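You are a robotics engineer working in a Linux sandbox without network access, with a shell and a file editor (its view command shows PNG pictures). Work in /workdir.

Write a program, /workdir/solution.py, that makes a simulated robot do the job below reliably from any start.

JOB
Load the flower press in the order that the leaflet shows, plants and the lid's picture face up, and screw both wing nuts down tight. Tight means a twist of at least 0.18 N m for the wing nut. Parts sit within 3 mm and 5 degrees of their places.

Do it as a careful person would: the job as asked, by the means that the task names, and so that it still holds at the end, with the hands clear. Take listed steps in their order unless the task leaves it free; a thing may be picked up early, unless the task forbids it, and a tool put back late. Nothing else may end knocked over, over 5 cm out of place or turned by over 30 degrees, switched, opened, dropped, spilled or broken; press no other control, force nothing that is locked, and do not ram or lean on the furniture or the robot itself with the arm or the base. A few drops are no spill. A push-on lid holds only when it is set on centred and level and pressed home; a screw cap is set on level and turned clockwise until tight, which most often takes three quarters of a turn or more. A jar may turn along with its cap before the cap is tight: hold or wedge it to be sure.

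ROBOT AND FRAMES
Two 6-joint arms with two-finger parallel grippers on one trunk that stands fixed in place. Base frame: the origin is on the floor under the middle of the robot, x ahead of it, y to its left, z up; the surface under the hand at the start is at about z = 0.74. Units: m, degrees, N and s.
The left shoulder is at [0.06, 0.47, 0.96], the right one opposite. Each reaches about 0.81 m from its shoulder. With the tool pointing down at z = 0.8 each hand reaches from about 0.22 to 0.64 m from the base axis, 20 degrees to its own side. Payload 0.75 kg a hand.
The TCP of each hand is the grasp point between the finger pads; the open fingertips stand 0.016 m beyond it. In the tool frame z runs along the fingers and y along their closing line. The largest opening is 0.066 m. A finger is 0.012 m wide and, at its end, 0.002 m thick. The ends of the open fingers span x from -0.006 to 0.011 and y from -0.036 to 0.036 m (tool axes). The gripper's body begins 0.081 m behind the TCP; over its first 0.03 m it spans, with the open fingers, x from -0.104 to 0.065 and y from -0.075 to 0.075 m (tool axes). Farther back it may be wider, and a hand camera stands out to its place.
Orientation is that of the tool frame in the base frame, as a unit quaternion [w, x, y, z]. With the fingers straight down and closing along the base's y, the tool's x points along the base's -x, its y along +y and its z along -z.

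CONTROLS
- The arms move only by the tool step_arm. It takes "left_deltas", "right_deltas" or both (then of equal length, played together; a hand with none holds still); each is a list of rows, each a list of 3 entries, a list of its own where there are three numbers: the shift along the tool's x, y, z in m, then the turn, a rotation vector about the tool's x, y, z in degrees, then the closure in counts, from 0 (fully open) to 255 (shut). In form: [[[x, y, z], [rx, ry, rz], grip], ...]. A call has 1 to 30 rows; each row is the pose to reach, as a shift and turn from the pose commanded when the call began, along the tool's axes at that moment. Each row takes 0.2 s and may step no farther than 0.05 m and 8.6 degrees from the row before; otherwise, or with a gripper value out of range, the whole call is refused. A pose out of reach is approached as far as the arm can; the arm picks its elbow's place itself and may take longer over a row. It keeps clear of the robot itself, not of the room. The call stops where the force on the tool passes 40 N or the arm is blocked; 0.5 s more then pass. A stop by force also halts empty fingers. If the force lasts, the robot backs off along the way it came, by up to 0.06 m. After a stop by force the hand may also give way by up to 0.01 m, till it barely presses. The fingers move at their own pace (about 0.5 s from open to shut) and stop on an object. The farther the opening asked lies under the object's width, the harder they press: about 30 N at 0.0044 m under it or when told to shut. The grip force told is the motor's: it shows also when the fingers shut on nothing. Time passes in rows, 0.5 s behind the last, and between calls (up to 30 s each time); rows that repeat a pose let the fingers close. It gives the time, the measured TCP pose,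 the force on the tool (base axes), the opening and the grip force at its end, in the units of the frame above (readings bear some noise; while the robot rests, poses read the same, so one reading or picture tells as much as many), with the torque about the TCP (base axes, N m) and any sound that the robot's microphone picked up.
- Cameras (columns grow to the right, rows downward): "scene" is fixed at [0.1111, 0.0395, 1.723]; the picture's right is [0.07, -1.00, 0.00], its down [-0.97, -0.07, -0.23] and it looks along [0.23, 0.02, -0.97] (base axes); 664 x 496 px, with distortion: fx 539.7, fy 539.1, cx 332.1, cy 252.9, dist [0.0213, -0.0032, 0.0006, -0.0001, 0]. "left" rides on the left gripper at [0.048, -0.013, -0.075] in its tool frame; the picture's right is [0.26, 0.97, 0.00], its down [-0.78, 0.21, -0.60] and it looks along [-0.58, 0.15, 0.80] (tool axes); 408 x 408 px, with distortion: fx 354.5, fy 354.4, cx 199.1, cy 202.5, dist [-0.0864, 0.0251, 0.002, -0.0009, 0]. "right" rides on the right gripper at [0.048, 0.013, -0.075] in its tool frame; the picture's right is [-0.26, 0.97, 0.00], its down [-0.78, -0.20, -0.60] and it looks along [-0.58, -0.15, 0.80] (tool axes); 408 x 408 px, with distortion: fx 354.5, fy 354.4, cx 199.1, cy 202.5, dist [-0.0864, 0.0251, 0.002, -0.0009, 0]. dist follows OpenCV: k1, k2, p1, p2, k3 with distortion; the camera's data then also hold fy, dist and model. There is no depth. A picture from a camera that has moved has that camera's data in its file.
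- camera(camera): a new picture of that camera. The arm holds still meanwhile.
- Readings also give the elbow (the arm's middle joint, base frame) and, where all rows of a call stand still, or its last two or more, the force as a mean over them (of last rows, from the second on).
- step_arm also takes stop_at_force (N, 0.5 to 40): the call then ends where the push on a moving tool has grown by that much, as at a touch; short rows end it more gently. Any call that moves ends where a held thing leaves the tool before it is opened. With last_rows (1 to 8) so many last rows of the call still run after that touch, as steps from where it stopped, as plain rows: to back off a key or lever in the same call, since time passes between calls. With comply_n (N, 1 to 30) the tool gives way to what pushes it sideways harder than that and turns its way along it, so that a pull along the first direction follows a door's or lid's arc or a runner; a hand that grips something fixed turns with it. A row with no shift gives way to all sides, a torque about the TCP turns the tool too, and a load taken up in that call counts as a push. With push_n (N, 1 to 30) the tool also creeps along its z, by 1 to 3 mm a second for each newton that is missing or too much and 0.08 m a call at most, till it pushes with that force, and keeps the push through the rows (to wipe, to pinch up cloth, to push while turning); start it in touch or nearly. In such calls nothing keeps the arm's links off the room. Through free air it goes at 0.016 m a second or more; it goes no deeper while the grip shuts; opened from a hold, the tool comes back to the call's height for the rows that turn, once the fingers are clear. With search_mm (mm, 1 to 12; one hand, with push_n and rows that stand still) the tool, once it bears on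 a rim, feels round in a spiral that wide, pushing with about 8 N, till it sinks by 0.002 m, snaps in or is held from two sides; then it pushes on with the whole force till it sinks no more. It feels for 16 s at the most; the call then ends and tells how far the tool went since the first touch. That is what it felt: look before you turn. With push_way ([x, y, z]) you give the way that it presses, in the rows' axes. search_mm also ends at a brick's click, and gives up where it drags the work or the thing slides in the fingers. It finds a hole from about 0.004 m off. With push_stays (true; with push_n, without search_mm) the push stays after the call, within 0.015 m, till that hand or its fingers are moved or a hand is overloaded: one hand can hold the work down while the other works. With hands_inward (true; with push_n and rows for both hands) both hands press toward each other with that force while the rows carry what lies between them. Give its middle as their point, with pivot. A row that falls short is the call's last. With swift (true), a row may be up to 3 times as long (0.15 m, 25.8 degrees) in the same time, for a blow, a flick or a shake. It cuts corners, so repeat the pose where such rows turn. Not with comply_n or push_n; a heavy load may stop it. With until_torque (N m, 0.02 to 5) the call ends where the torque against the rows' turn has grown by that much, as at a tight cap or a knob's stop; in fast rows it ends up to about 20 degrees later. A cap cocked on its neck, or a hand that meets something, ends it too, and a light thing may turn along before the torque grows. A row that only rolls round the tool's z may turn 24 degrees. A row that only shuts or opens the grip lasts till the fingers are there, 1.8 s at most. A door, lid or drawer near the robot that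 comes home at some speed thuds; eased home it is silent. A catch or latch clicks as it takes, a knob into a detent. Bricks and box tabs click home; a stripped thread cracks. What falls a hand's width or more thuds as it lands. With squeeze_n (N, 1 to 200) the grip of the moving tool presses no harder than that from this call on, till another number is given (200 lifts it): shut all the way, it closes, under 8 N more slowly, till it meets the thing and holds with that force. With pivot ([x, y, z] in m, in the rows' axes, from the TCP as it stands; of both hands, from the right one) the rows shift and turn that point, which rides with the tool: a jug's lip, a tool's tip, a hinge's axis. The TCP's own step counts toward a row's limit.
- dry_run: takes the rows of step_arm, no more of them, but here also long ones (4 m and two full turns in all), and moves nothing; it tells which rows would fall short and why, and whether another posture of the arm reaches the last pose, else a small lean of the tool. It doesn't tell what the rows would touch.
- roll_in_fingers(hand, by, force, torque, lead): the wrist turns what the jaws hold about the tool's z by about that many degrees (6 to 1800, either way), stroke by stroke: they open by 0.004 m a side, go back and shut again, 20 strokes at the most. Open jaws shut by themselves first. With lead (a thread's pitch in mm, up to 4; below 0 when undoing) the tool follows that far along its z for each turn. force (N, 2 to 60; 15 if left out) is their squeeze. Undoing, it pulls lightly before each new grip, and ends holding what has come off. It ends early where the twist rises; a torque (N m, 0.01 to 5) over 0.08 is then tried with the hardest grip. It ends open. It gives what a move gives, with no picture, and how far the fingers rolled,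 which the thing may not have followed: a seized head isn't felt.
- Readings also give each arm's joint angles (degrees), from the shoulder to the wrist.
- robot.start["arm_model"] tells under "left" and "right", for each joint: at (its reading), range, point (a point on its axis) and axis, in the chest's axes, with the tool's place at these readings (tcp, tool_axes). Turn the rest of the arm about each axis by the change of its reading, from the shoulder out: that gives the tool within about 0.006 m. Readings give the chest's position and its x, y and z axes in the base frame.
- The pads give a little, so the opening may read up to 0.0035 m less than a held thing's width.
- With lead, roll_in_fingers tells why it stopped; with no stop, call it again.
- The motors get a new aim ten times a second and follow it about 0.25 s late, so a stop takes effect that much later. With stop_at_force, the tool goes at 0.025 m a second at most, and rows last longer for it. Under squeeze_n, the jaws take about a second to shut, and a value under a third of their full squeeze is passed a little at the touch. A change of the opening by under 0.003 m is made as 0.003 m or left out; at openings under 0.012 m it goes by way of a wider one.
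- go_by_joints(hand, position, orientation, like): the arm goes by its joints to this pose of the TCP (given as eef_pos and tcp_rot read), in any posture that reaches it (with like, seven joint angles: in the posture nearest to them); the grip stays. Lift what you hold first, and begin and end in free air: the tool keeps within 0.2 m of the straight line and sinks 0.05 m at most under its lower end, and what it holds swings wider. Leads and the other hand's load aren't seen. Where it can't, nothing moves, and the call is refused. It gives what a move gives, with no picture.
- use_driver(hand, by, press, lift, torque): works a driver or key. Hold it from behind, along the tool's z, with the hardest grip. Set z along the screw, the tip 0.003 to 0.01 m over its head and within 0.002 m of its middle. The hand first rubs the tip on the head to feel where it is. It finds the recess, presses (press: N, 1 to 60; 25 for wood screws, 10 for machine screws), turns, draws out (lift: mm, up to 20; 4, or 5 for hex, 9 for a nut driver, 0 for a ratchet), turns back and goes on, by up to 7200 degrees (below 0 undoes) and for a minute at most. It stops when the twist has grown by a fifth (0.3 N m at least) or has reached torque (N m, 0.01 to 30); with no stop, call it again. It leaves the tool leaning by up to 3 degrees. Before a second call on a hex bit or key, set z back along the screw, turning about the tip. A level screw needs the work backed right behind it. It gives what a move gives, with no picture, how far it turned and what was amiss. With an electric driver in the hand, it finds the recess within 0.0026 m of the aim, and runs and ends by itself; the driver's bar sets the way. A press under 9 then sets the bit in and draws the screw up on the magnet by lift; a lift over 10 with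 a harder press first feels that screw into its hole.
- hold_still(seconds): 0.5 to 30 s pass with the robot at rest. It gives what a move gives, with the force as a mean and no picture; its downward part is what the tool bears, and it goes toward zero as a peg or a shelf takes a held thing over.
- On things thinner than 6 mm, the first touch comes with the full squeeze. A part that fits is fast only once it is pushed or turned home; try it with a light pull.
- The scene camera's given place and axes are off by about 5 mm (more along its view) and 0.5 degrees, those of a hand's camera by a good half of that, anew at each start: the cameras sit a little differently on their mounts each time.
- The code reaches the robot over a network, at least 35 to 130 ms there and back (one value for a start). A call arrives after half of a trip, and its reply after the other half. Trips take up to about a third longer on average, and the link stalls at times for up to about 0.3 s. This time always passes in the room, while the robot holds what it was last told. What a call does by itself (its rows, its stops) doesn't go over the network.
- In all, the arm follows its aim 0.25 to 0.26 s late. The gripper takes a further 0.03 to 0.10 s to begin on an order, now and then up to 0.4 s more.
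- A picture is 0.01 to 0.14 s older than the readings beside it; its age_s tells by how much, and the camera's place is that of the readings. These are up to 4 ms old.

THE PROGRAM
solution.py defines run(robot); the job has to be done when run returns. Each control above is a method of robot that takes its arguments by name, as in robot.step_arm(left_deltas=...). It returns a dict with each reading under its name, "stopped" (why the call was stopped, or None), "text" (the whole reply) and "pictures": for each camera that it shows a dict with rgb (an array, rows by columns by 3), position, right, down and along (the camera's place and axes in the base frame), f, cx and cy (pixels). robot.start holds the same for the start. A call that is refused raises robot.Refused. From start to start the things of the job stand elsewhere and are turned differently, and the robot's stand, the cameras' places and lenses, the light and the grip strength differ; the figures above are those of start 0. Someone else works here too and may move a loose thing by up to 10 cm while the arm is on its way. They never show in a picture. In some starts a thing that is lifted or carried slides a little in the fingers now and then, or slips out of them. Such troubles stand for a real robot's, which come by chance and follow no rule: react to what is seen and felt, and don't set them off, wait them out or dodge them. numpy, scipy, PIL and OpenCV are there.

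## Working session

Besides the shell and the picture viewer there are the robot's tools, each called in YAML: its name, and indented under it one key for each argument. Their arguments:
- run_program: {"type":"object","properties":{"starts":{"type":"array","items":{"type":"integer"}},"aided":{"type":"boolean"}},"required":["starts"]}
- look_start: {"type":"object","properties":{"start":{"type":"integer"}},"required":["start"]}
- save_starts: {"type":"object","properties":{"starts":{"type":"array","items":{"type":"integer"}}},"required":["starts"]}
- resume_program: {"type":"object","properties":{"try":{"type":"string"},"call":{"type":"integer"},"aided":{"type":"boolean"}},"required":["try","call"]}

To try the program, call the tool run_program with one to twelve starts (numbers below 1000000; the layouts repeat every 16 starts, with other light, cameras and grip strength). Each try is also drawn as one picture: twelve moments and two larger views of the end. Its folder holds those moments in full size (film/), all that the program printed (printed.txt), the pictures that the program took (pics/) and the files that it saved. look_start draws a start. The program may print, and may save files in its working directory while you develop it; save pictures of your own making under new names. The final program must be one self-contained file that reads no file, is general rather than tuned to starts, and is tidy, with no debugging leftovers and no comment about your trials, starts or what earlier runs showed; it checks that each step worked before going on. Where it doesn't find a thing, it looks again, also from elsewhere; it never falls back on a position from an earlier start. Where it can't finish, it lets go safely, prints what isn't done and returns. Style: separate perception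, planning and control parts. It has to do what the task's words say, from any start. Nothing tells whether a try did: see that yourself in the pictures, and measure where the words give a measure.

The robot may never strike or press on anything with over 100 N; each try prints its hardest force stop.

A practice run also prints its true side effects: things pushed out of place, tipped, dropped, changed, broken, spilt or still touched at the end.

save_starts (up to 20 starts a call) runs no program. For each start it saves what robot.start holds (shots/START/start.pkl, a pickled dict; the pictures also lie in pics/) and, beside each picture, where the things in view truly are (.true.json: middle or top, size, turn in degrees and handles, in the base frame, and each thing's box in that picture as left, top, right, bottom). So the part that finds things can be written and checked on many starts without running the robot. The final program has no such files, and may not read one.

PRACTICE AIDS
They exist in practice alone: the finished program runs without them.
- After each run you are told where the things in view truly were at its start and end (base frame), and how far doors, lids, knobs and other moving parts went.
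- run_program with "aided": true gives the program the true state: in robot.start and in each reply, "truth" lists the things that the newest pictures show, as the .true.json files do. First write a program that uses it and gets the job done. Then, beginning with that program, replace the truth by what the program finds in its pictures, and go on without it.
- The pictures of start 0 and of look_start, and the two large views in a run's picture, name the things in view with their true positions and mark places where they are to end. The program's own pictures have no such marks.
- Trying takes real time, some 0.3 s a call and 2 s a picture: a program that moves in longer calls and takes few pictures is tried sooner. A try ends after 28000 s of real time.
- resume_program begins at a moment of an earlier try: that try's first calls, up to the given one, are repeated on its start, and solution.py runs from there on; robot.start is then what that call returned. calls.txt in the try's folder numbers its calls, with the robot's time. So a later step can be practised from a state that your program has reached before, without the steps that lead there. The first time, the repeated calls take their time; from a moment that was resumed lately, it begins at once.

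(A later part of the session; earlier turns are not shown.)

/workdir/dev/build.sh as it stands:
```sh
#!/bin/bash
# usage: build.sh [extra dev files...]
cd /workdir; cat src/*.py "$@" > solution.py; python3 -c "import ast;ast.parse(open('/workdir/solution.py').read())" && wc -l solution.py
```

run_program:
  starts: [96,97,98,100,101,102,103,104,108,109,110,111]
  aided: true

```text
start 96: the program ran to its end; ended at 68 s after 41 calls; force stops 0; side effects: none; picture: runs/046_start96/film.png
truly, at the start (base frame, m): flower press base middle [0.455, 0.105, 0.769], turned -90.0 degrees; corrugated card middle [0.28, 0.22, 0.757], turned -89.0 degrees; pansy blotter middle [0.28, -0.01, 0.756], turned -91.0 degrees; corrugated card middle [0.368, 0.22, 0.757], turned -91.0 degrees; fern blotter middle [0.368, -0.01, 0.756], turned -89.0 degrees; corrugated card middle [0.54, 0.22, 0.757], turned -88.0 degrees; flower press lid middle [0.332, 0.013, 0.763], turned 58.0 degrees; wing nut middle [0.458, 0.309, 0.753], turned -91.0 degrees; wing nut middle [0.544, -0.11, 0.753], turned 91.0 degrees; flower press board middle [0.405, 0.105, 0.747], turned -90.0 degrees
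truly, at the end (base frame, m): flower press base middle [0.455, 0.105, 0.769], turned -90.0 degrees; corrugated card middle [0.28, 0.22, 0.757], turned -89.0 degrees; pansy blotter middle [0.28, -0.01, 0.756], turned -91.0 degrees; corrugated card middle [0.368, 0.22, 0.757], turned -91.0 degrees; fern blotter middle [0.368, -0.01, 0.756], turned -89.0 degrees; corrugated card middle [0.54, 0.22, 0.757], turned -88.0 degrees; flower press lid middle [0.332, 0.013, 0.763], turned 58.0 degrees; wing nut middle [0.458, 0.309, 0.753], turned -91.0 degrees; wing nut middle [0.544, -0.11, 0.753], turned 91.0 degrees
Trying again, as the left arm fell short of a pose
While letting go: the left arm fell short of a pose
While letting go: the right arm fell short of a pose
Trying again, as the left arm fell short of a pose
While letting go: the left arm fell short of a pose
While letting go: the right arm fell short of a pose
Trying again, as the left arm fell short of a pose
While letting go: the left arm fell short of a pose
While letting go: the right arm fell short of a pose
Trying again, as the left arm fell short of a pose
While letting go: the left arm fell short of a pose
While letting go: the right arm cannot reach
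Trying again, as the left arm fell short of a pose
While letting go: the left arm fell short of a pose
While letting go: the right arm cannot reach
Trying again, as the left arm fell short of a pose
While letting go: the left arm fell short of a pose
While letting go: the right arm cannot reach
While clearing the hands: the left arm fell short of a pose
While clearing the hands: the right arm fell short of a pose
Not done: put on the card; put on the pansy; put on the card; put on the fern; put on the card; put on the lid; tighten the left wing nut; tighten the right wing nut; check that the wing nuts hold.
calls 41 robot s 68 real s 38 cpu 1

start 97: the program ran to its end; ended at 68 s after 41 calls; force stops 0; side effects: none; picture: runs/046_start97/film.png
truly, at the start (base frame, m): flower press base middle [0.505, 0.155, 0.769], turned -90.0 degrees; corrugated card middle [0.33, 0.27, 0.757], turned -89.0 degrees; pansy blotter middle [0.33, 0.04, 0.756], turned -91.0 degrees; corrugated card middle [0.418, 0.27, 0.757], turned -91.0 degrees; fern blotter middle [0.418, 0.04, 0.756], turned -89.0 degrees; corrugated card middle [0.59, 0.27, 0.757], turned -89.0 degrees; flower press lid middle [0.59, 0.04, 0.761], turned -91.0 degrees; wing nut middle [0.429, 0.397, 0.747], turned -40.0 degrees; wing nut middle [0.495, 0.001, 0.753], turned -77.0 degrees; flower press board middle [0.455, 0.155, 0.747], turned -90.0 degrees
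truly, at the end (base frame, m): flower press base middle [0.505, 0.155, 0.769], turned -90.0 degrees; corrugated card middle [0.33, 0.27, 0.757], turned -89.0 degrees; pansy blotter middle [0.33, 0.04, 0.756], turned -91.0 degrees; corrugated card middle [0.418, 0.27, 0.757], turned -91.0 degrees; fern blotter middle [0.418, 0.04, 0.756], turned -89.0 degrees; corrugated card middle [0.59, 0.27, 0.757], turned -89.0 degrees; flower press lid middle [0.59, 0.04, 0.761], turned -91.0 degrees; wing nut middle [0.429, 0.397, 0.747], turned -40.0 degrees; wing nut middle [0.495, 0.001, 0.753], turned -77.0 degrees
Trying again, as the left arm fell short of a pose
While letting go: the left arm fell short of a pose
While letting go: the right arm fell short of a pose
Trying again, as the left arm fell short of a pose
While letting go: the left arm fell short of a pose
While letting go: the right arm fell short of a pose
Trying again, as the left arm fell short of a pose
While letting go: the left arm fell short of a pose
While letting go: the right arm fell short of a pose
Trying again, as the left arm fell short of a pose
While letting go: the left arm fell short of a pose
While letting go: the right arm cannot reach
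Trying again, as the left arm fell short of a pose
While letting go: the left arm fell short of a pose
While letting go: the right arm cannot reach
Trying again, as the left arm fell short of a pose
While letting go: the left arm fell short of a pose
While letting go: the right arm cannot reach
While clearing the hands: the left arm fell short of a pose
While clearing the hands: the right arm fell short of a pose
Not done: put on the card; put on the pansy; put on the card; put on the fern; put on the card; put on the lid; tighten the left wing nut; tighten the right wing nut; check that the wing nuts hold.
calls 41 robot s 68 real s 38 cpu 1

start 98: the program ran to its end; ended at 73 s after 42 calls; force stops 0; side effects: none; picture: runs/046_start98/film.png
truly, at the start (base frame, m): flower press base middle [0.505, 0.055, 0.769], turned -90.0 degrees; corrugated card middle [0.33, 0.17, 0.757], turned -89.0 degrees; pansy blotter middle [0.33, -0.06, 0.756], turned -91.0 degrees; corrugated card middle [0.418, 0.17, 0.757], turned -91.0 degrees; fern blotter middle [0.418, -0.06, 0.756], turned -89.0 degrees; corrugated card middle [0.59, 0.17, 0.757], turned -89.0 degrees; flower press lid middle [0.59, -0.06, 0.761], turned -91.0 degrees; wing nut middle [0.421, 0.308, 0.747], turned 55.0 degrees; wing nut middle [0.478, -0.185, 0.747], turned -142.0 degrees; flower press board middle [0.455, 0.055, 0.747], turned -90.0 degrees; flower press leaflet middle [0.74, 0.055, 0.873], turned -90.0 degrees
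truly, at the end (base frame, m): flower press base middle [0.505, 0.055, 0.769], turned -90.0 degrees; corrugated card middle [0.33, 0.17, 0.757], turned -89.0 degrees; pansy blotter middle [0.33, -0.06, 0.756], turned -91.0 degrees; corrugated card middle [0.418, 0.17, 0.757], turned -91.0 degrees; fern blotter middle [0.418, -0.06, 0.756], turned -89.0 degrees; corrugated card middle [0.59, 0.17, 0.757], turned -89.0 degrees; flower press lid middle [0.59, -0.06, 0.761], turned -91.0 degrees; wing nut middle [0.421, 0.308, 0.747], turned 55.0 degrees; wing nut middle [0.478, -0.185, 0.747], turned -142.0 degrees
Trying again, as the left arm fell short of a pose
While letting go: the left arm fell short of a pose
While letting go: the right arm fell short of a pose
Trying again, as the left arm fell short of a pose
While letting go: the left arm fell short of a pose
While letting go: the right arm fell short of a pose
Trying again, as the left arm fell short of a pose
While letting go: the left arm fell short of a pose
While letting go: the right arm fell short of a pose
Trying again, as the left arm fell short of a pose
While letting go: the left arm fell short of a pose
While letting go: the right arm fell short of a pose
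Trying again, as the left arm fell short of a pose
While letting go: the left arm fell short of a pose
While letting go: the right arm cannot reach
Trying again, as the left arm fell short of a pose
While letting go: the left arm fell short of a pose
While letting go: the right arm cannot reach
While clearing the hands: the left arm fell short of a pose
While clearing the hands: the right arm fell short of a pose
Not done: put on the card; put on the pansy; put on the card; put on the fern; put on the card; put on the lid; tighten the left wing nut; tighten the right wing nut; check that the wing nuts hold.
calls 42 robot s 72 real s 40 cpu 2

start 100: the program ran to its end; ended at 69 s after 41 calls; force stops 0; side effects: none; picture: runs/046_start100/film.png
truly, at the start (base frame, m): flower press base middle [0.555, 0.055, 0.769], turned -90.0 degrees; corrugated card middle [0.38, 0.17, 0.757], turned -89.0 degrees; pansy blotter middle [0.38, -0.06, 0.756], turned -91.0 degrees; corrugated card middle [0.468, 0.17, 0.757], turned -91.0 degrees; fern blotter middle [0.468, -0.06, 0.756], turned -89.0 degrees; corrugated card middle [0.64, 0.17, 0.757], turned -88.0 degrees; flower press lid middle [0.429, -0.068, 0.763], turned 93.0 degrees; wing nut middle [0.563, 0.256, 0.753], turned 86.0 degrees; wing nut middle [0.537, -0.142, 0.753], turned 125.0 degrees; flower press board middle [0.505, 0.055, 0.747], turned -90.0 degrees
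truly, at the end (base frame, m): flower press base middle [0.555, 0.055, 0.769], turned -90.0 degrees; corrugated card middle [0.38, 0.17, 0.757], turned -89.0 degrees; pansy blotter middle [0.38, -0.06, 0.756], turned -91.0 degrees; corrugated card middle [0.468, 0.17, 0.757], turned -91.0 degrees; fern blotter middle [0.468, -0.06, 0.756], turned -89.0 degrees; corrugated card middle [0.64, 0.17, 0.757], turned -88.0 degrees; flower press lid middle [0.429, -0.068, 0.763], turned 93.0 degrees; wing nut middle [0.563, 0.256, 0.753], turned 86.0 degrees; wing nut middle [0.537, -0.142, 0.753], turned 125.0 degrees
Trying again, as the left arm fell short of a pose
While letting go: the left arm fell short of a pose
While letting go: the right arm fell short of a pose
Trying again, as the left arm fell short of a pose
While letting go: the left arm fell short of a pose
While letting go: the right arm fell short of a pose
Trying again, as the left arm fell short of a pose
While letting go: the left arm fell short of a pose
While letting go: the right arm fell short of a pose
Trying again, as the left arm fell short of a pose
While letting go: the left arm fell short of a pose
While letting go: the right arm cannot reach
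Trying again, as the left arm fell short of a pose
While letting go: the left arm fell short of a pose
While letting go: the right arm cannot reach
Trying again, as the left arm fell short of a pose
While letting go: the left arm fell short of a pose
While letting go: the right arm cannot reach
While clearing the hands: the left arm fell short of a pose
While clearing the hands: the right arm fell short of a pose
Not done: put on the card; put on the pansy; put on the card; put on the fern; put on the card; put on the lid; tighten the left wing nut; tighten the right wing nut; check that the wing nuts hold.
calls 41 robot s 69 real s 37 cpu 1

start 101: the program ran to its end; ended at 69 s after 41 calls; force stops 0; side effects: none; picture: runs/046_start101/film.png
truly, at the start (base frame, m): flower press base middle [0.455, 0.155, 0.769], turned -90.0 degrees; corrugated card middle [0.28, 0.27, 0.757], turned -89.0 degrees; pansy blotter middle [0.28, 0.04, 0.756], turned -91.0 degrees; corrugated card middle [0.368, 0.27, 0.757], turned -92.0 degrees; fern blotter middle [0.368, 0.039, 0.766], turned -89.0 degrees; corrugated card middle [0.54, 0.27, 0.757], turned -89.0 degrees; flower press lid middle [0.369, -0.03, 0.761], turned 93.0 degrees; wing nut middle [0.457, 0.373, 0.753], turned 48.0 degrees; wing nut middle [0.459, -0.091, 0.747], turned 128.0 degrees; flower press board middle [0.405, 0.155, 0.747], turned -90.0 degrees
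truly, at the end (base frame, m): flower press base middle [0.455, 0.155, 0.769], turned -90.0 degrees; corrugated card middle [0.28, 0.27, 0.757], turned -89.0 degrees; pansy blotter middle [0.28, 0.04, 0.756], turned -91.0 degrees; corrugated card middle [0.368, 0.27, 0.757], turned -92.0 degrees; fern blotter middle [0.368, 0.039, 0.766], turned -89.0 degrees; corrugated card middle [0.54, 0.27, 0.757], turned -89.0 degrees; flower press lid middle [0.369, -0.03, 0.761], turned 93.0 degrees; wing nut middle [0.457, 0.373, 0.753], turned 48.0 degrees; wing nut middle [0.459, -0.091, 0.747], turned 128.0 degrees; flower press board middle [0.405, 0.155, 0.747], turned -90.0 degrees
Trying again, as the left arm fell short of a pose
While letting go: the left arm fell short of a pose
While letting go: the right arm fell short of a pose
Trying again, as the left arm fell short of a pose
While letting go: the left arm fell short of a pose
While letting go: the right arm fell short of a pose
Trying again, as the left arm fell short of a pose
While letting go: the left arm fell short of a pose
While letting go: the right arm fell short of a pose
Trying again, as the left arm fell short of a pose
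While letting go: the left arm fell short of a pose
While letting go: the right arm cannot reach
Trying again, as the left arm fell short of a pose
While letting go: the left arm fell short of a pose
While letting go: the right arm cannot reach
Trying again, as the left arm fell short of a pose
While letting go: the left arm fell short of a pose
While letting go: the right arm cannot reach
While clearing the hands: the left arm fell short of a pose
While clearing the hands: the right arm fell short of a pose
Not done: put on the card; put on the pansy; put on the card; put on the fern; put on the card; put on the lid; tighten the left wing nut; tighten the right wing nut; check that the wing nuts hold.
calls 41 robot s 69 real s 39 cpu 1

start 102: the program ran to its end; ended at 68 s after 40 calls; force stops 0; side effects: none; picture: runs/046_start102/film.png
truly, at the start (base frame, m): flower press base middle [0.505, 0.205, 0.769], turned -90.0 degrees; corrugated card middle [0.33, 0.32, 0.757], turned -89.0 degrees; pansy blotter middle [0.33, 0.09, 0.756], turned -91.0 degrees; corrugated card middle [0.418, 0.32, 0.757], turned -91.0 degrees; fern blotter middle [0.418, 0.09, 0.756], turned -89.0 degrees; corrugated card middle [0.59, 0.32, 0.757], turned -89.0 degrees; flower press lid middle [0.59, 0.09, 0.761], turned -91.0 degrees; wing nut middle [0.514, 0.338, 0.753], turned -130.0 degrees; wing nut middle [0.446, -0.043, 0.747], turned 105.0 degrees; flower press board middle [0.455, 0.205, 0.747], turned -90.0 degrees
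truly, at the end (base frame, m): flower press base middle [0.505, 0.205, 0.769], turned -90.0 degrees; corrugated card middle [0.33, 0.32, 0.757], turned -89.0 degrees; pansy blotter middle [0.33, 0.09, 0.756], turned -91.0 degrees; corrugated card middle [0.418, 0.32, 0.757], turned -91.0 degrees; fern blotter middle [0.418, 0.09, 0.756], turned -89.0 degrees; corrugated card middle [0.59, 0.32, 0.757], turned -89.0 degrees; flower press lid middle [0.59, 0.09, 0.761], turned -91.0 degrees; wing nut middle [0.514, 0.338, 0.753], turned -130.0 degrees; wing nut middle [0.446, -0.043, 0.747], turned 105.0 degrees; flower press board middle [0.455, 0.205, 0.747], turned -90.0 degrees
Trying again, as the left arm fell short of a pose
While letting go: the left arm fell short of a pose
While letting go: the right arm fell short of a pose
Trying again, as the left arm fell short of a pose
While letting go: the left arm fell short of a pose
While letting go: the right arm fell short of a pose
Trying again, as the left arm fell short of a pose
While letting go: the left arm fell short of a pose
While letting go: the right arm cannot reach
Trying again, as the left arm fell short of a pose
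While letting go: the left arm fell short of a pose
While letting go: the right arm cannot reach
Trying again, as the left arm fell short of a pose
While letting go: the left arm fell short of a pose
While letting go: the right arm cannot reach
Trying again, as the left arm fell short of a pose
While letting go: the left arm fell short of a pose
While letting go: the right arm cannot reach
While clearing the hands: the left arm fell short of a pose
While clearing the hands: the right arm fell short of a pose
Not done: put on the card; put on the pansy; put on the card; put on the fern; put on the card; put on the lid; tighten the left wing nut; tighten the right wing nut; check that the wing nuts hold.
calls 40 robot s 68 real s 38 cpu 1

start 103: the program ran to its end; ended at 70 s after 41 calls; force stops 0; side effects: none; picture: runs/046_start103/film.png
truly, at the start (base frame, m): flower press base middle [0.505, 0.105, 0.769], turned -90.0 degrees; corrugated card middle [0.33, 0.22, 0.757], turned -89.0 degrees; pansy blotter middle [0.33, -0.01, 0.756], turned -91.0 degrees; corrugated card middle [0.418, 0.22, 0.757], turned -91.0 degrees; fern blotter middle [0.418, -0.01, 0.756], turned -89.0 degrees; corrugated card middle [0.59, 0.22, 0.757], turned -88.0 degrees; flower press lid middle [0.368, -0.004, 0.763], turned 123.0 degrees; wing nut middle [0.5, 0.261, 0.753], turned 49.0 degrees; wing nut middle [0.512, -0.145, 0.747], turned -98.0 degrees; flower press board middle [0.455, 0.105, 0.747], turned -90.0 degrees
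truly, at the end (base frame, m): flower press base middle [0.505, 0.105, 0.769], turned -90.0 degrees; corrugated card middle [0.33, 0.22, 0.757], turned -89.0 degrees; pansy blotter middle [0.33, -0.01, 0.756], turned -91.0 degrees; corrugated card middle [0.418, 0.22, 0.757], turned -91.0 degrees; fern blotter middle [0.418, -0.01, 0.756], turned -89.0 degrees; corrugated card middle [0.59, 0.22, 0.757], turned -88.0 degrees; flower press lid middle [0.368, -0.004, 0.763], turned 123.0 degrees; wing nut middle [0.5, 0.261, 0.753], turned 49.0 degrees; wing nut middle [0.512, -0.145, 0.747], turned -98.0 degrees
Trying again, as the left arm fell short of a pose
While letting go: the left arm fell short of a pose
While letting go: the right arm fell short of a pose
Trying again, as the left arm fell short of a pose
While letting go: the left arm fell short of a pose
While letting go: the right arm fell short of a pose
Trying again, as the left arm fell short of a pose
While letting go: the left arm fell short of a pose
While letting go: the right arm fell short of a pose
Trying again, as the left arm fell short of a pose
While letting go: the left arm fell short of a pose
While letting go: the right arm cannot reach
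Trying again, as the left arm fell short of a pose
While letting go: the left arm fell short of a pose
While letting go: the right arm cannot reach
Trying again, as the left arm fell short of a pose
While letting go: the left arm fell short of a pose
While letting go: the right arm cannot reach
While clearing the hands: the left arm fell short of a pose
While clearing the hands: the right arm fell short of a pose
Not done: put on the card; put on the pansy; put on the card; put on the fern; put on the card; put on the lid; tighten the left wing nut; tighten the right wing nut; check that the wing nuts hold.
calls 41 robot s 70 real s 39 cpu 1

start 104: the program ran to its end; ended at 71 s after 41 calls; force stops 0; side effects: none; picture: runs/046_start104/film.png
truly, at the start (base frame, m): flower press base middle [0.501, 0.112, 0.769], turned -90.0 degrees; corrugated card middle [0.327, 0.229, 0.757], turned -89.0 degrees; pansy blotter middle [0.325, -0.002, 0.765], turned -91.0 degrees; corrugated card middle [0.415, 0.228, 0.757], turned -92.0 degrees; fern blotter middle [0.414, -0.003, 0.765], turned -89.0 degrees; corrugated card middle [0.587, 0.227, 0.757], turned -89.0 degrees; flower press lid middle [0.372, -0.108, 0.756], turned 29.0 degrees; wing nut middle [0.473, 0.252, 0.753], turned 78.0 degrees; wing nut middle [0.509, -0.127, 0.747], turned -146.0 degrees; flower press board middle [0.451, 0.113, 0.747], turned -90.0 degrees
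truly, at the end (base frame, m): flower press base middle [0.501, 0.112, 0.769], turned -90.0 degrees; corrugated card middle [0.327, 0.229, 0.757], turned -89.0 degrees; pansy blotter middle [0.325, -0.002, 0.765], turned -91.0 degrees; corrugated card middle [0.415, 0.228, 0.757], turned -92.0 degrees; fern blotter middle [0.414, -0.003, 0.765], turned -89.0 degrees; corrugated card middle [0.587, 0.227, 0.757], turned -89.0 degrees; flower press lid middle [0.372, -0.108, 0.756], turned 29.0 degrees; wing nut middle [0.473, 0.252, 0.753], turned 78.0 degrees; wing nut middle [0.509, -0.127, 0.747], turned -146.0 degrees
Trying again, as the left arm fell short of a pose
While letting go: the left arm fell short of a pose
While letting go: the right arm fell short of a pose
Trying again, as the left arm fell short of a pose
While letting go: the left arm fell short of a pose
While letting go: the right arm fell short of a pose
Trying again, as the left arm fell short of a pose
While letting go: the left arm fell short of a pose
While letting go: the right arm fell short of a pose
Trying again, as the left arm fell short of a pose
While letting go: the left arm fell short of a pose
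While letting go: the right arm cannot reach
Trying again, as the left arm fell short of a pose
While letting go: the left arm fell short of a pose
While letting go: the right arm cannot reach
Trying again, as the left arm fell short of a pose
While letting go: the left arm fell short of a pose
While letting go: the right arm cannot reach
While clearing the hands: the left arm fell short of a pose
While clearing the hands: the right arm fell short of a pose
Not done: put on the card; put on the pansy; put on the card; put on the fern; put on the card; put on the lid; tighten the left wing nut; tighten the right wing nut; check that the wing nuts hold.
calls 41 robot s 71 real s 38 cpu 2

start 108: the program ran to its end; ended at 70 s after 41 calls; force stops 0; side effects: none; picture: runs/046_start108/film.png
truly, at the start (base frame, m): flower press base middle [0.5, 0.074, 0.769], turned -90.0 degrees; corrugated card middle [0.325, 0.189, 0.757], turned -89.0 degrees; pansy blotter middle [0.325, -0.041, 0.756], turned -91.0 degrees; corrugated card middle [0.413, 0.189, 0.757], turned -91.0 degrees; fern blotter middle [0.413, -0.041, 0.756], turned -89.0 degrees; corrugated card middle [0.585, 0.19, 0.757], turned -88.0 degrees; flower press lid middle [0.404, -0.075, 0.763], turned 1.0 degrees; wing nut middle [0.528, 0.207, 0.753], turned -89.0 degrees; wing nut middle [0.529, -0.127, 0.753], turned 102.0 degrees; flower press board middle [0.45, 0.074, 0.747], turned -90.0 degrees
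truly, at the end (base frame, m): flower press base middle [0.5, 0.074, 0.769], turned -90.0 degrees; corrugated card middle [0.325, 0.189, 0.757], turned -89.0 degrees; pansy blotter middle [0.325, -0.041, 0.756], turned -91.0 degrees; corrugated card middle [0.413, 0.189, 0.757], turned -91.0 degrees; fern blotter middle [0.413, -0.041, 0.756], turned -89.0 degrees; corrugated card middle [0.585, 0.19, 0.757], turned -88.0 degrees; flower press lid middle [0.404, -0.075, 0.763], turned 1.0 degrees; wing nut middle [0.528, 0.207, 0.753], turned -89.0 degrees; wing nut middle [0.529, -0.127, 0.753], turned 102.0 degrees
Trying again, as the left arm fell short of a pose
While letting go: the left arm fell short of a pose
While letting go: the right arm fell short of a pose
Trying again, as the left arm fell short of a pose
While letting go: the left arm fell short of a pose
While letting go: the right arm fell short of a pose
Trying again, as the left arm fell short of a pose
While letting go: the left arm fell short of a pose
While letting go: the right arm fell short of a pose
Trying again, as the left arm fell short of a pose
While letting go: the left arm fell short of a pose
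While letting go: the right arm cannot reach
Trying again, as the left arm fell short of a pose
While letting go: the left arm fell short of a pose
While letting go: the right arm cannot reach
Trying again, as the left arm fell short of a pose
While letting go: the left arm fell short of a pose
While letting go: the right arm cannot reach
While clearing the hands: the left arm fell short of a pose
While clearing the hands: the right arm fell short of a pose
Not done: put on the card; put on the pansy; put on the card; put on the fern; put on the card; put on the lid; tighten the left wing nut; tighten the right wing nut; check that the wing nuts hold.
calls 41 robot s 70 real s 39 cpu 1

start 109: the program ran to its end; ended at 72 s after 41 calls; force stops 0; side effects: none; picture: runs/046_start109/film.png
truly, at the start (base frame, m): flower press base middle [0.505, 0.055, 0.769], turned -90.0 degrees; corrugated card middle [0.33, 0.17, 0.757], turned -89.0 degrees; pansy blotter middle [0.33, -0.062, 0.767], turned -91.0 degrees; corrugated card middle [0.418, 0.17, 0.757], turned -92.0 degrees; fern blotter middle [0.418, -0.06, 0.767], turned -89.0 degrees; corrugated card middle [0.59, 0.17, 0.757], turned -89.0 degrees; flower press lid middle [0.373, -0.149, 0.758], turned -168.0 degrees; wing nut middle [0.451, 0.318, 0.747], turned 171.0 degrees; wing nut middle [0.557, -0.21, 0.747], turned -164.0 degrees; flower press board middle [0.455, 0.055, 0.747], turned -90.0 degrees
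truly, at the end (base frame, m): flower press base middle [0.505, 0.055, 0.769], turned -90.0 degrees; corrugated card middle [0.33, 0.17, 0.757], turned -89.0 degrees; pansy blotter middle [0.33, -0.062, 0.767], turned -91.0 degrees; corrugated card middle [0.418, 0.17, 0.757], turned -92.0 degrees; fern blotter middle [0.418, -0.06, 0.767], turned -89.0 degrees; corrugated card middle [0.59, 0.17, 0.757], turned -89.0 degrees; flower press lid middle [0.373, -0.149, 0.758], turned -168.0 degrees; wing nut middle [0.451, 0.318, 0.747], turned 171.0 degrees; wing nut middle [0.557, -0.21, 0.747], turned -164.0 degrees
Trying again, as the left arm fell short of a pose
While letting go: the left arm fell short of a pose
While letting go: the right arm fell short of a pose
Trying again, as the left arm fell short of a pose
While letting go: the left arm fell short of a pose
While letting go: the right arm fell short of a pose
Trying again, as the left arm fell short of a pose
While letting go: the left arm fell short of a pose
While letting go: the right arm fell short of a pose
Trying again, as the left arm fell short of a pose
While letting go: the left arm fell short of a pose
While letting go: the right arm cannot reach
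Trying again, as the left arm fell short of a pose
While letting go: the left arm fell short of a pose
While letting go: the right arm cannot reach
Trying again, as the left arm fell short of a pose
While letting go: the left arm fell short of a pose
While letting go: the right arm cannot reach
While clearing the hands: the left arm fell short of a pose
While clearing the hands: the right arm fell short of a pose
Not done: put on the card; put on the pansy; put on the card; put on the fern; put on the card; put on the lid; tighten the left wing nut; tighten the right wing nut; check that the wing nuts hold.
calls 41 robot s 72 real s 40 cpu 1

start 110: the program ran to its end; ended at 68 s after 41 calls; force stops 0; side effects: none; picture: runs/046_start110/film.png
truly, at the start (base frame, m): flower press base middle [0.455, 0.205, 0.769], turned -90.0 degrees; corrugated card middle [0.28, 0.32, 0.757], turned -89.0 degrees; pansy blotter middle [0.28, 0.09, 0.756], turned -91.0 degrees; corrugated card middle [0.368, 0.32, 0.757], turned -91.0 degrees; fern blotter middle [0.368, 0.09, 0.756], turned -89.0 degrees; corrugated card middle [0.54, 0.32, 0.757], turned -89.0 degrees; flower press lid middle [0.451, -0.005, 0.752], turned 65.0 degrees; wing nut middle [0.461, 0.443, 0.752], turned 122.0 degrees; wing nut middle [0.344, -0.022, 0.753], turned -168.0 degrees; flower press board middle [0.405, 0.205, 0.747], turned -90.0 degrees; flower press leaflet middle [0.69, 0.205, 0.873], turned -90.0 degrees
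truly, at the end (base frame, m): flower press base middle [0.455, 0.205, 0.769], turned -90.0 degrees; corrugated card middle [0.28, 0.32, 0.757], turned -89.0 degrees; pansy blotter middle [0.28, 0.09, 0.756], turned -91.0 degrees; corrugated card middle [0.368, 0.32, 0.757], turned -91.0 degrees; fern blotter middle [0.368, 0.09, 0.756], turned -89.0 degrees; corrugated card middle [0.54, 0.32, 0.757], turned -89.0 degrees; flower press lid middle [0.451, -0.005, 0.752], turned 65.0 degrees; wing nut middle [0.461, 0.443, 0.752], turned 122.0 degrees; wing nut middle [0.344, -0.022, 0.753], turned -168.0 degrees; flower press board middle [0.405, 0.205, 0.747], turned -90.0 degrees
Trying again, as the left arm fell short of a pose
While letting go: the left arm fell short of a pose
While letting go: the right arm fell short of a pose
Trying again, as the left arm fell short of a pose
While letting go: the left arm fell short of a pose
While letting go: the right arm fell short of a pose
Trying again, as the left arm fell short of a pose
While letting go: the left arm fell short of a pose
While letting go: the right arm fell short of a pose
Trying again, as the left arm fell short of a pose
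While letting go: the left arm fell short of a pose
While letting go: the right arm cannot reach
Trying again, as the left arm fell short of a pose
While letting go: the left arm fell short of a pose
While letting go: the right arm cannot reach
Trying again, as the left arm fell short of a pose
While letting go: the left arm fell short of a pose
While letting go: the right arm cannot reach
While clearing the hands: the left arm fell short of a pose
While clearing the hands: the right arm fell short of a pose
Not done: put on the card; put on the pansy; put on the card; put on the fern; put on the card; put on the lid; tighten the left wing nut; tighten the right wing nut; check that the wing nuts hold.
calls 41 robot s 68 real s 37 cpu 1

start 111: the program ran to its end; ended at 65 s after 40 calls; force stops 0; side effects: none; picture: runs/046_start111/film.png
truly, at the start (base frame, m): flower press base middle [0.555, 0.205, 0.769], turned -90.0 degrees; corrugated card middle [0.38, 0.32, 0.757], turned -89.0 degrees; pansy blotter middle [0.38, 0.09, 0.756], turned -91.0 degrees; corrugated card middle [0.468, 0.32, 0.757], turned -91.0 degrees; fern blotter middle [0.468, 0.09, 0.756], turned -89.0 degrees; corrugated card middle [0.64, 0.32, 0.757], turned -88.0 degrees; flower press lid middle [0.418, 0.103, 0.763], turned 179.0 degrees; wing nut middle [0.483, 0.45, 0.747], turned -69.0 degrees; wing nut middle [0.58, -0.034, 0.748], turned -161.0 degrees; flower press board middle [0.505, 0.205, 0.747], turned -90.0 degrees; flower press leaflet middle [0.79, 0.205, 0.873], turned -90.0 degrees
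truly, at the end (base frame, m): flower press base middle [0.555, 0.205, 0.769], turned -90.0 degrees; corrugated card middle [0.38, 0.32, 0.757], turned -89.0 degrees; pansy blotter middle [0.38, 0.09, 0.756], turned -91.0 degrees; corrugated card middle [0.468, 0.32, 0.757], turned -91.0 degrees; fern blotter middle [0.468, 0.09, 0.756], turned -89.0 degrees; corrugated card middle [0.64, 0.32, 0.757], turned -88.0 degrees; flower press lid middle [0.418, 0.103, 0.763], turned 179.0 degrees; wing nut middle [0.483, 0.45, 0.747], turned -69.0 degrees; wing nut middle [0.58, -0.034, 0.748], turned -161.0 degrees
Trying again, as the left arm fell short of a pose
While letting go: the left arm fell short of a pose
While letting go: the right arm fell short of a pose
Trying again, as the left arm fell short of a pose
While letting go: the left arm fell short of a pose
While letting go: the right arm fell short of a pose
Trying again, as the left arm fell short of a pose
While letting go: the left arm fell short of a pose
While letting go: the right arm cannot reach
Trying again, as the left arm fell short of a pose
While letting go: the left arm fell short of a pose
While letting go: the right arm cannot reach
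Trying again, as the left arm fell short of a pose
While letting go: the left arm fell short of a pose
While letting go: the right arm cannot reach
Trying again, as the left arm fell short of a pose
While letting go: the left arm fell short of a pose
While letting go: the right arm cannot reach
While clearing the hands: the left arm fell short of a pose
While clearing the hands: the right arm fell short of a pose
Not done: put on the card; put on the pansy; put on the card; put on the fern; put on the card; put on the lid; tighten the left wing nut; tighten the right wing nut; check that the wing nuts hold.
calls 40 robot s 65 real s 34 cpu 1
```

```bash
cd /workdir && head -8 runs/046_start96/moves.txt | cut -c1-330; grep -n "def send" -A16 dev/dbg.py | head -12
```

```text
1 l n22 q [  0.4 -38.6 134.3  -0.2  83.8   0.5] cmd-q [-0.6 -0.4 -0.2  0.3 -0.3 -0.8] F [1.5, 0.0, 0.7] gap 66.0 
2 l n3 q [  0.4 -38.6 134.3  -0.2  83.8   0.5] cmd-q [-0.6 -0.4 -0.2  0.3 -0.3 -0.8] F [0.5, -1.2, 1.3] gap 66.0 
3 l n8 q [  0.4 -38.2 124.9  -0.2  93.7   0.4] cmd-q [ 0.  -0.  -1.2  0.  -0.1 -0.2] F [-0.6, -0.5, -1.5] gap 66.0 
4 l n3 q [  0.4 -38.2 124.9  -0.2  93.7   0.4] cmd-q [ 0.   0.  -1.1  0.  -0.1 -0.2] F [-1.4, -0.1, -2.1] gap 66.0 
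5 r n3 q [50.8 11.  76.  -0.  94.3 50.5] cmd-q [ 0.  -0.9 -0.5 -0.  -0.2  0. ] F [-0.2, -1.0, -0.6] gap 66.0 
6 r n8 q [ 50.8  12.9  64.3  -0.  104.8  50.4] cmd-q [-0.  -0.5 -1.3  0.  -0.   0. ] F [-1.5, -2.6, -1.6] gap 66.0 
7 r n3 q [ 50.8  12.9  64.2  -0.  104.8  50.4] cmd-q [-0.  -0.5 -1.2  0.   0.   0. ] F [-2.4, -1.9, -1.7] gap 66.0 
8 l n5 q [  0.4 -37.6 134.3  -0.2  83.8   0.4] cmd-q [-0.7  0.1 -0.1  0.3 -0.3 -0.7] F [0.2, -0.3, 0.7] gap 66.0 
140:def send(self,poses,**o):
141-    try: _send(self,poses,**o)
142-    finally:
143-        r=self.rig.reply;extra=' '.join(l for l in r['text'].split('\n') if not (l.startswith('stops so far') and not r['stopped']) and not l.startswith(('left_','right_','time_s','chest','left joints allow','right joints allow')))[:300]
144-        with open('moves.txt','a') as f: f.write('%d %s n%d q %s cmd-q %s F %s gap %.1f %s\n'%(DBG['calls'],self.side[0],len(poses),self.hand.q/DEG,(self.kinematics.posture(poses[-1])-self.hand.q)/DEG,r[self.side+'_ft_force'],self.hand.gap*1000,extra))
145-        if extra.strip(): log('TEXT',extra[:200])
146-Arm.send=send
147-_run=run
148-def run(robot):
149-    import cProfile;t0=time.time();pr=cProfile.Profile() if DBG.get('prof') else None
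150-    if pr: pr.enable()
151-    try: _run(robot)
```

```bash
cd /workdir && sed -i 's/    try: _send(self,poses,\*\*o)/    try: return _send(self,poses,**o)/' dev/dbg.py && rm -rf runs/046_* && dev/build.sh dev/dbg.py
```

```text
2801 solution.py
```

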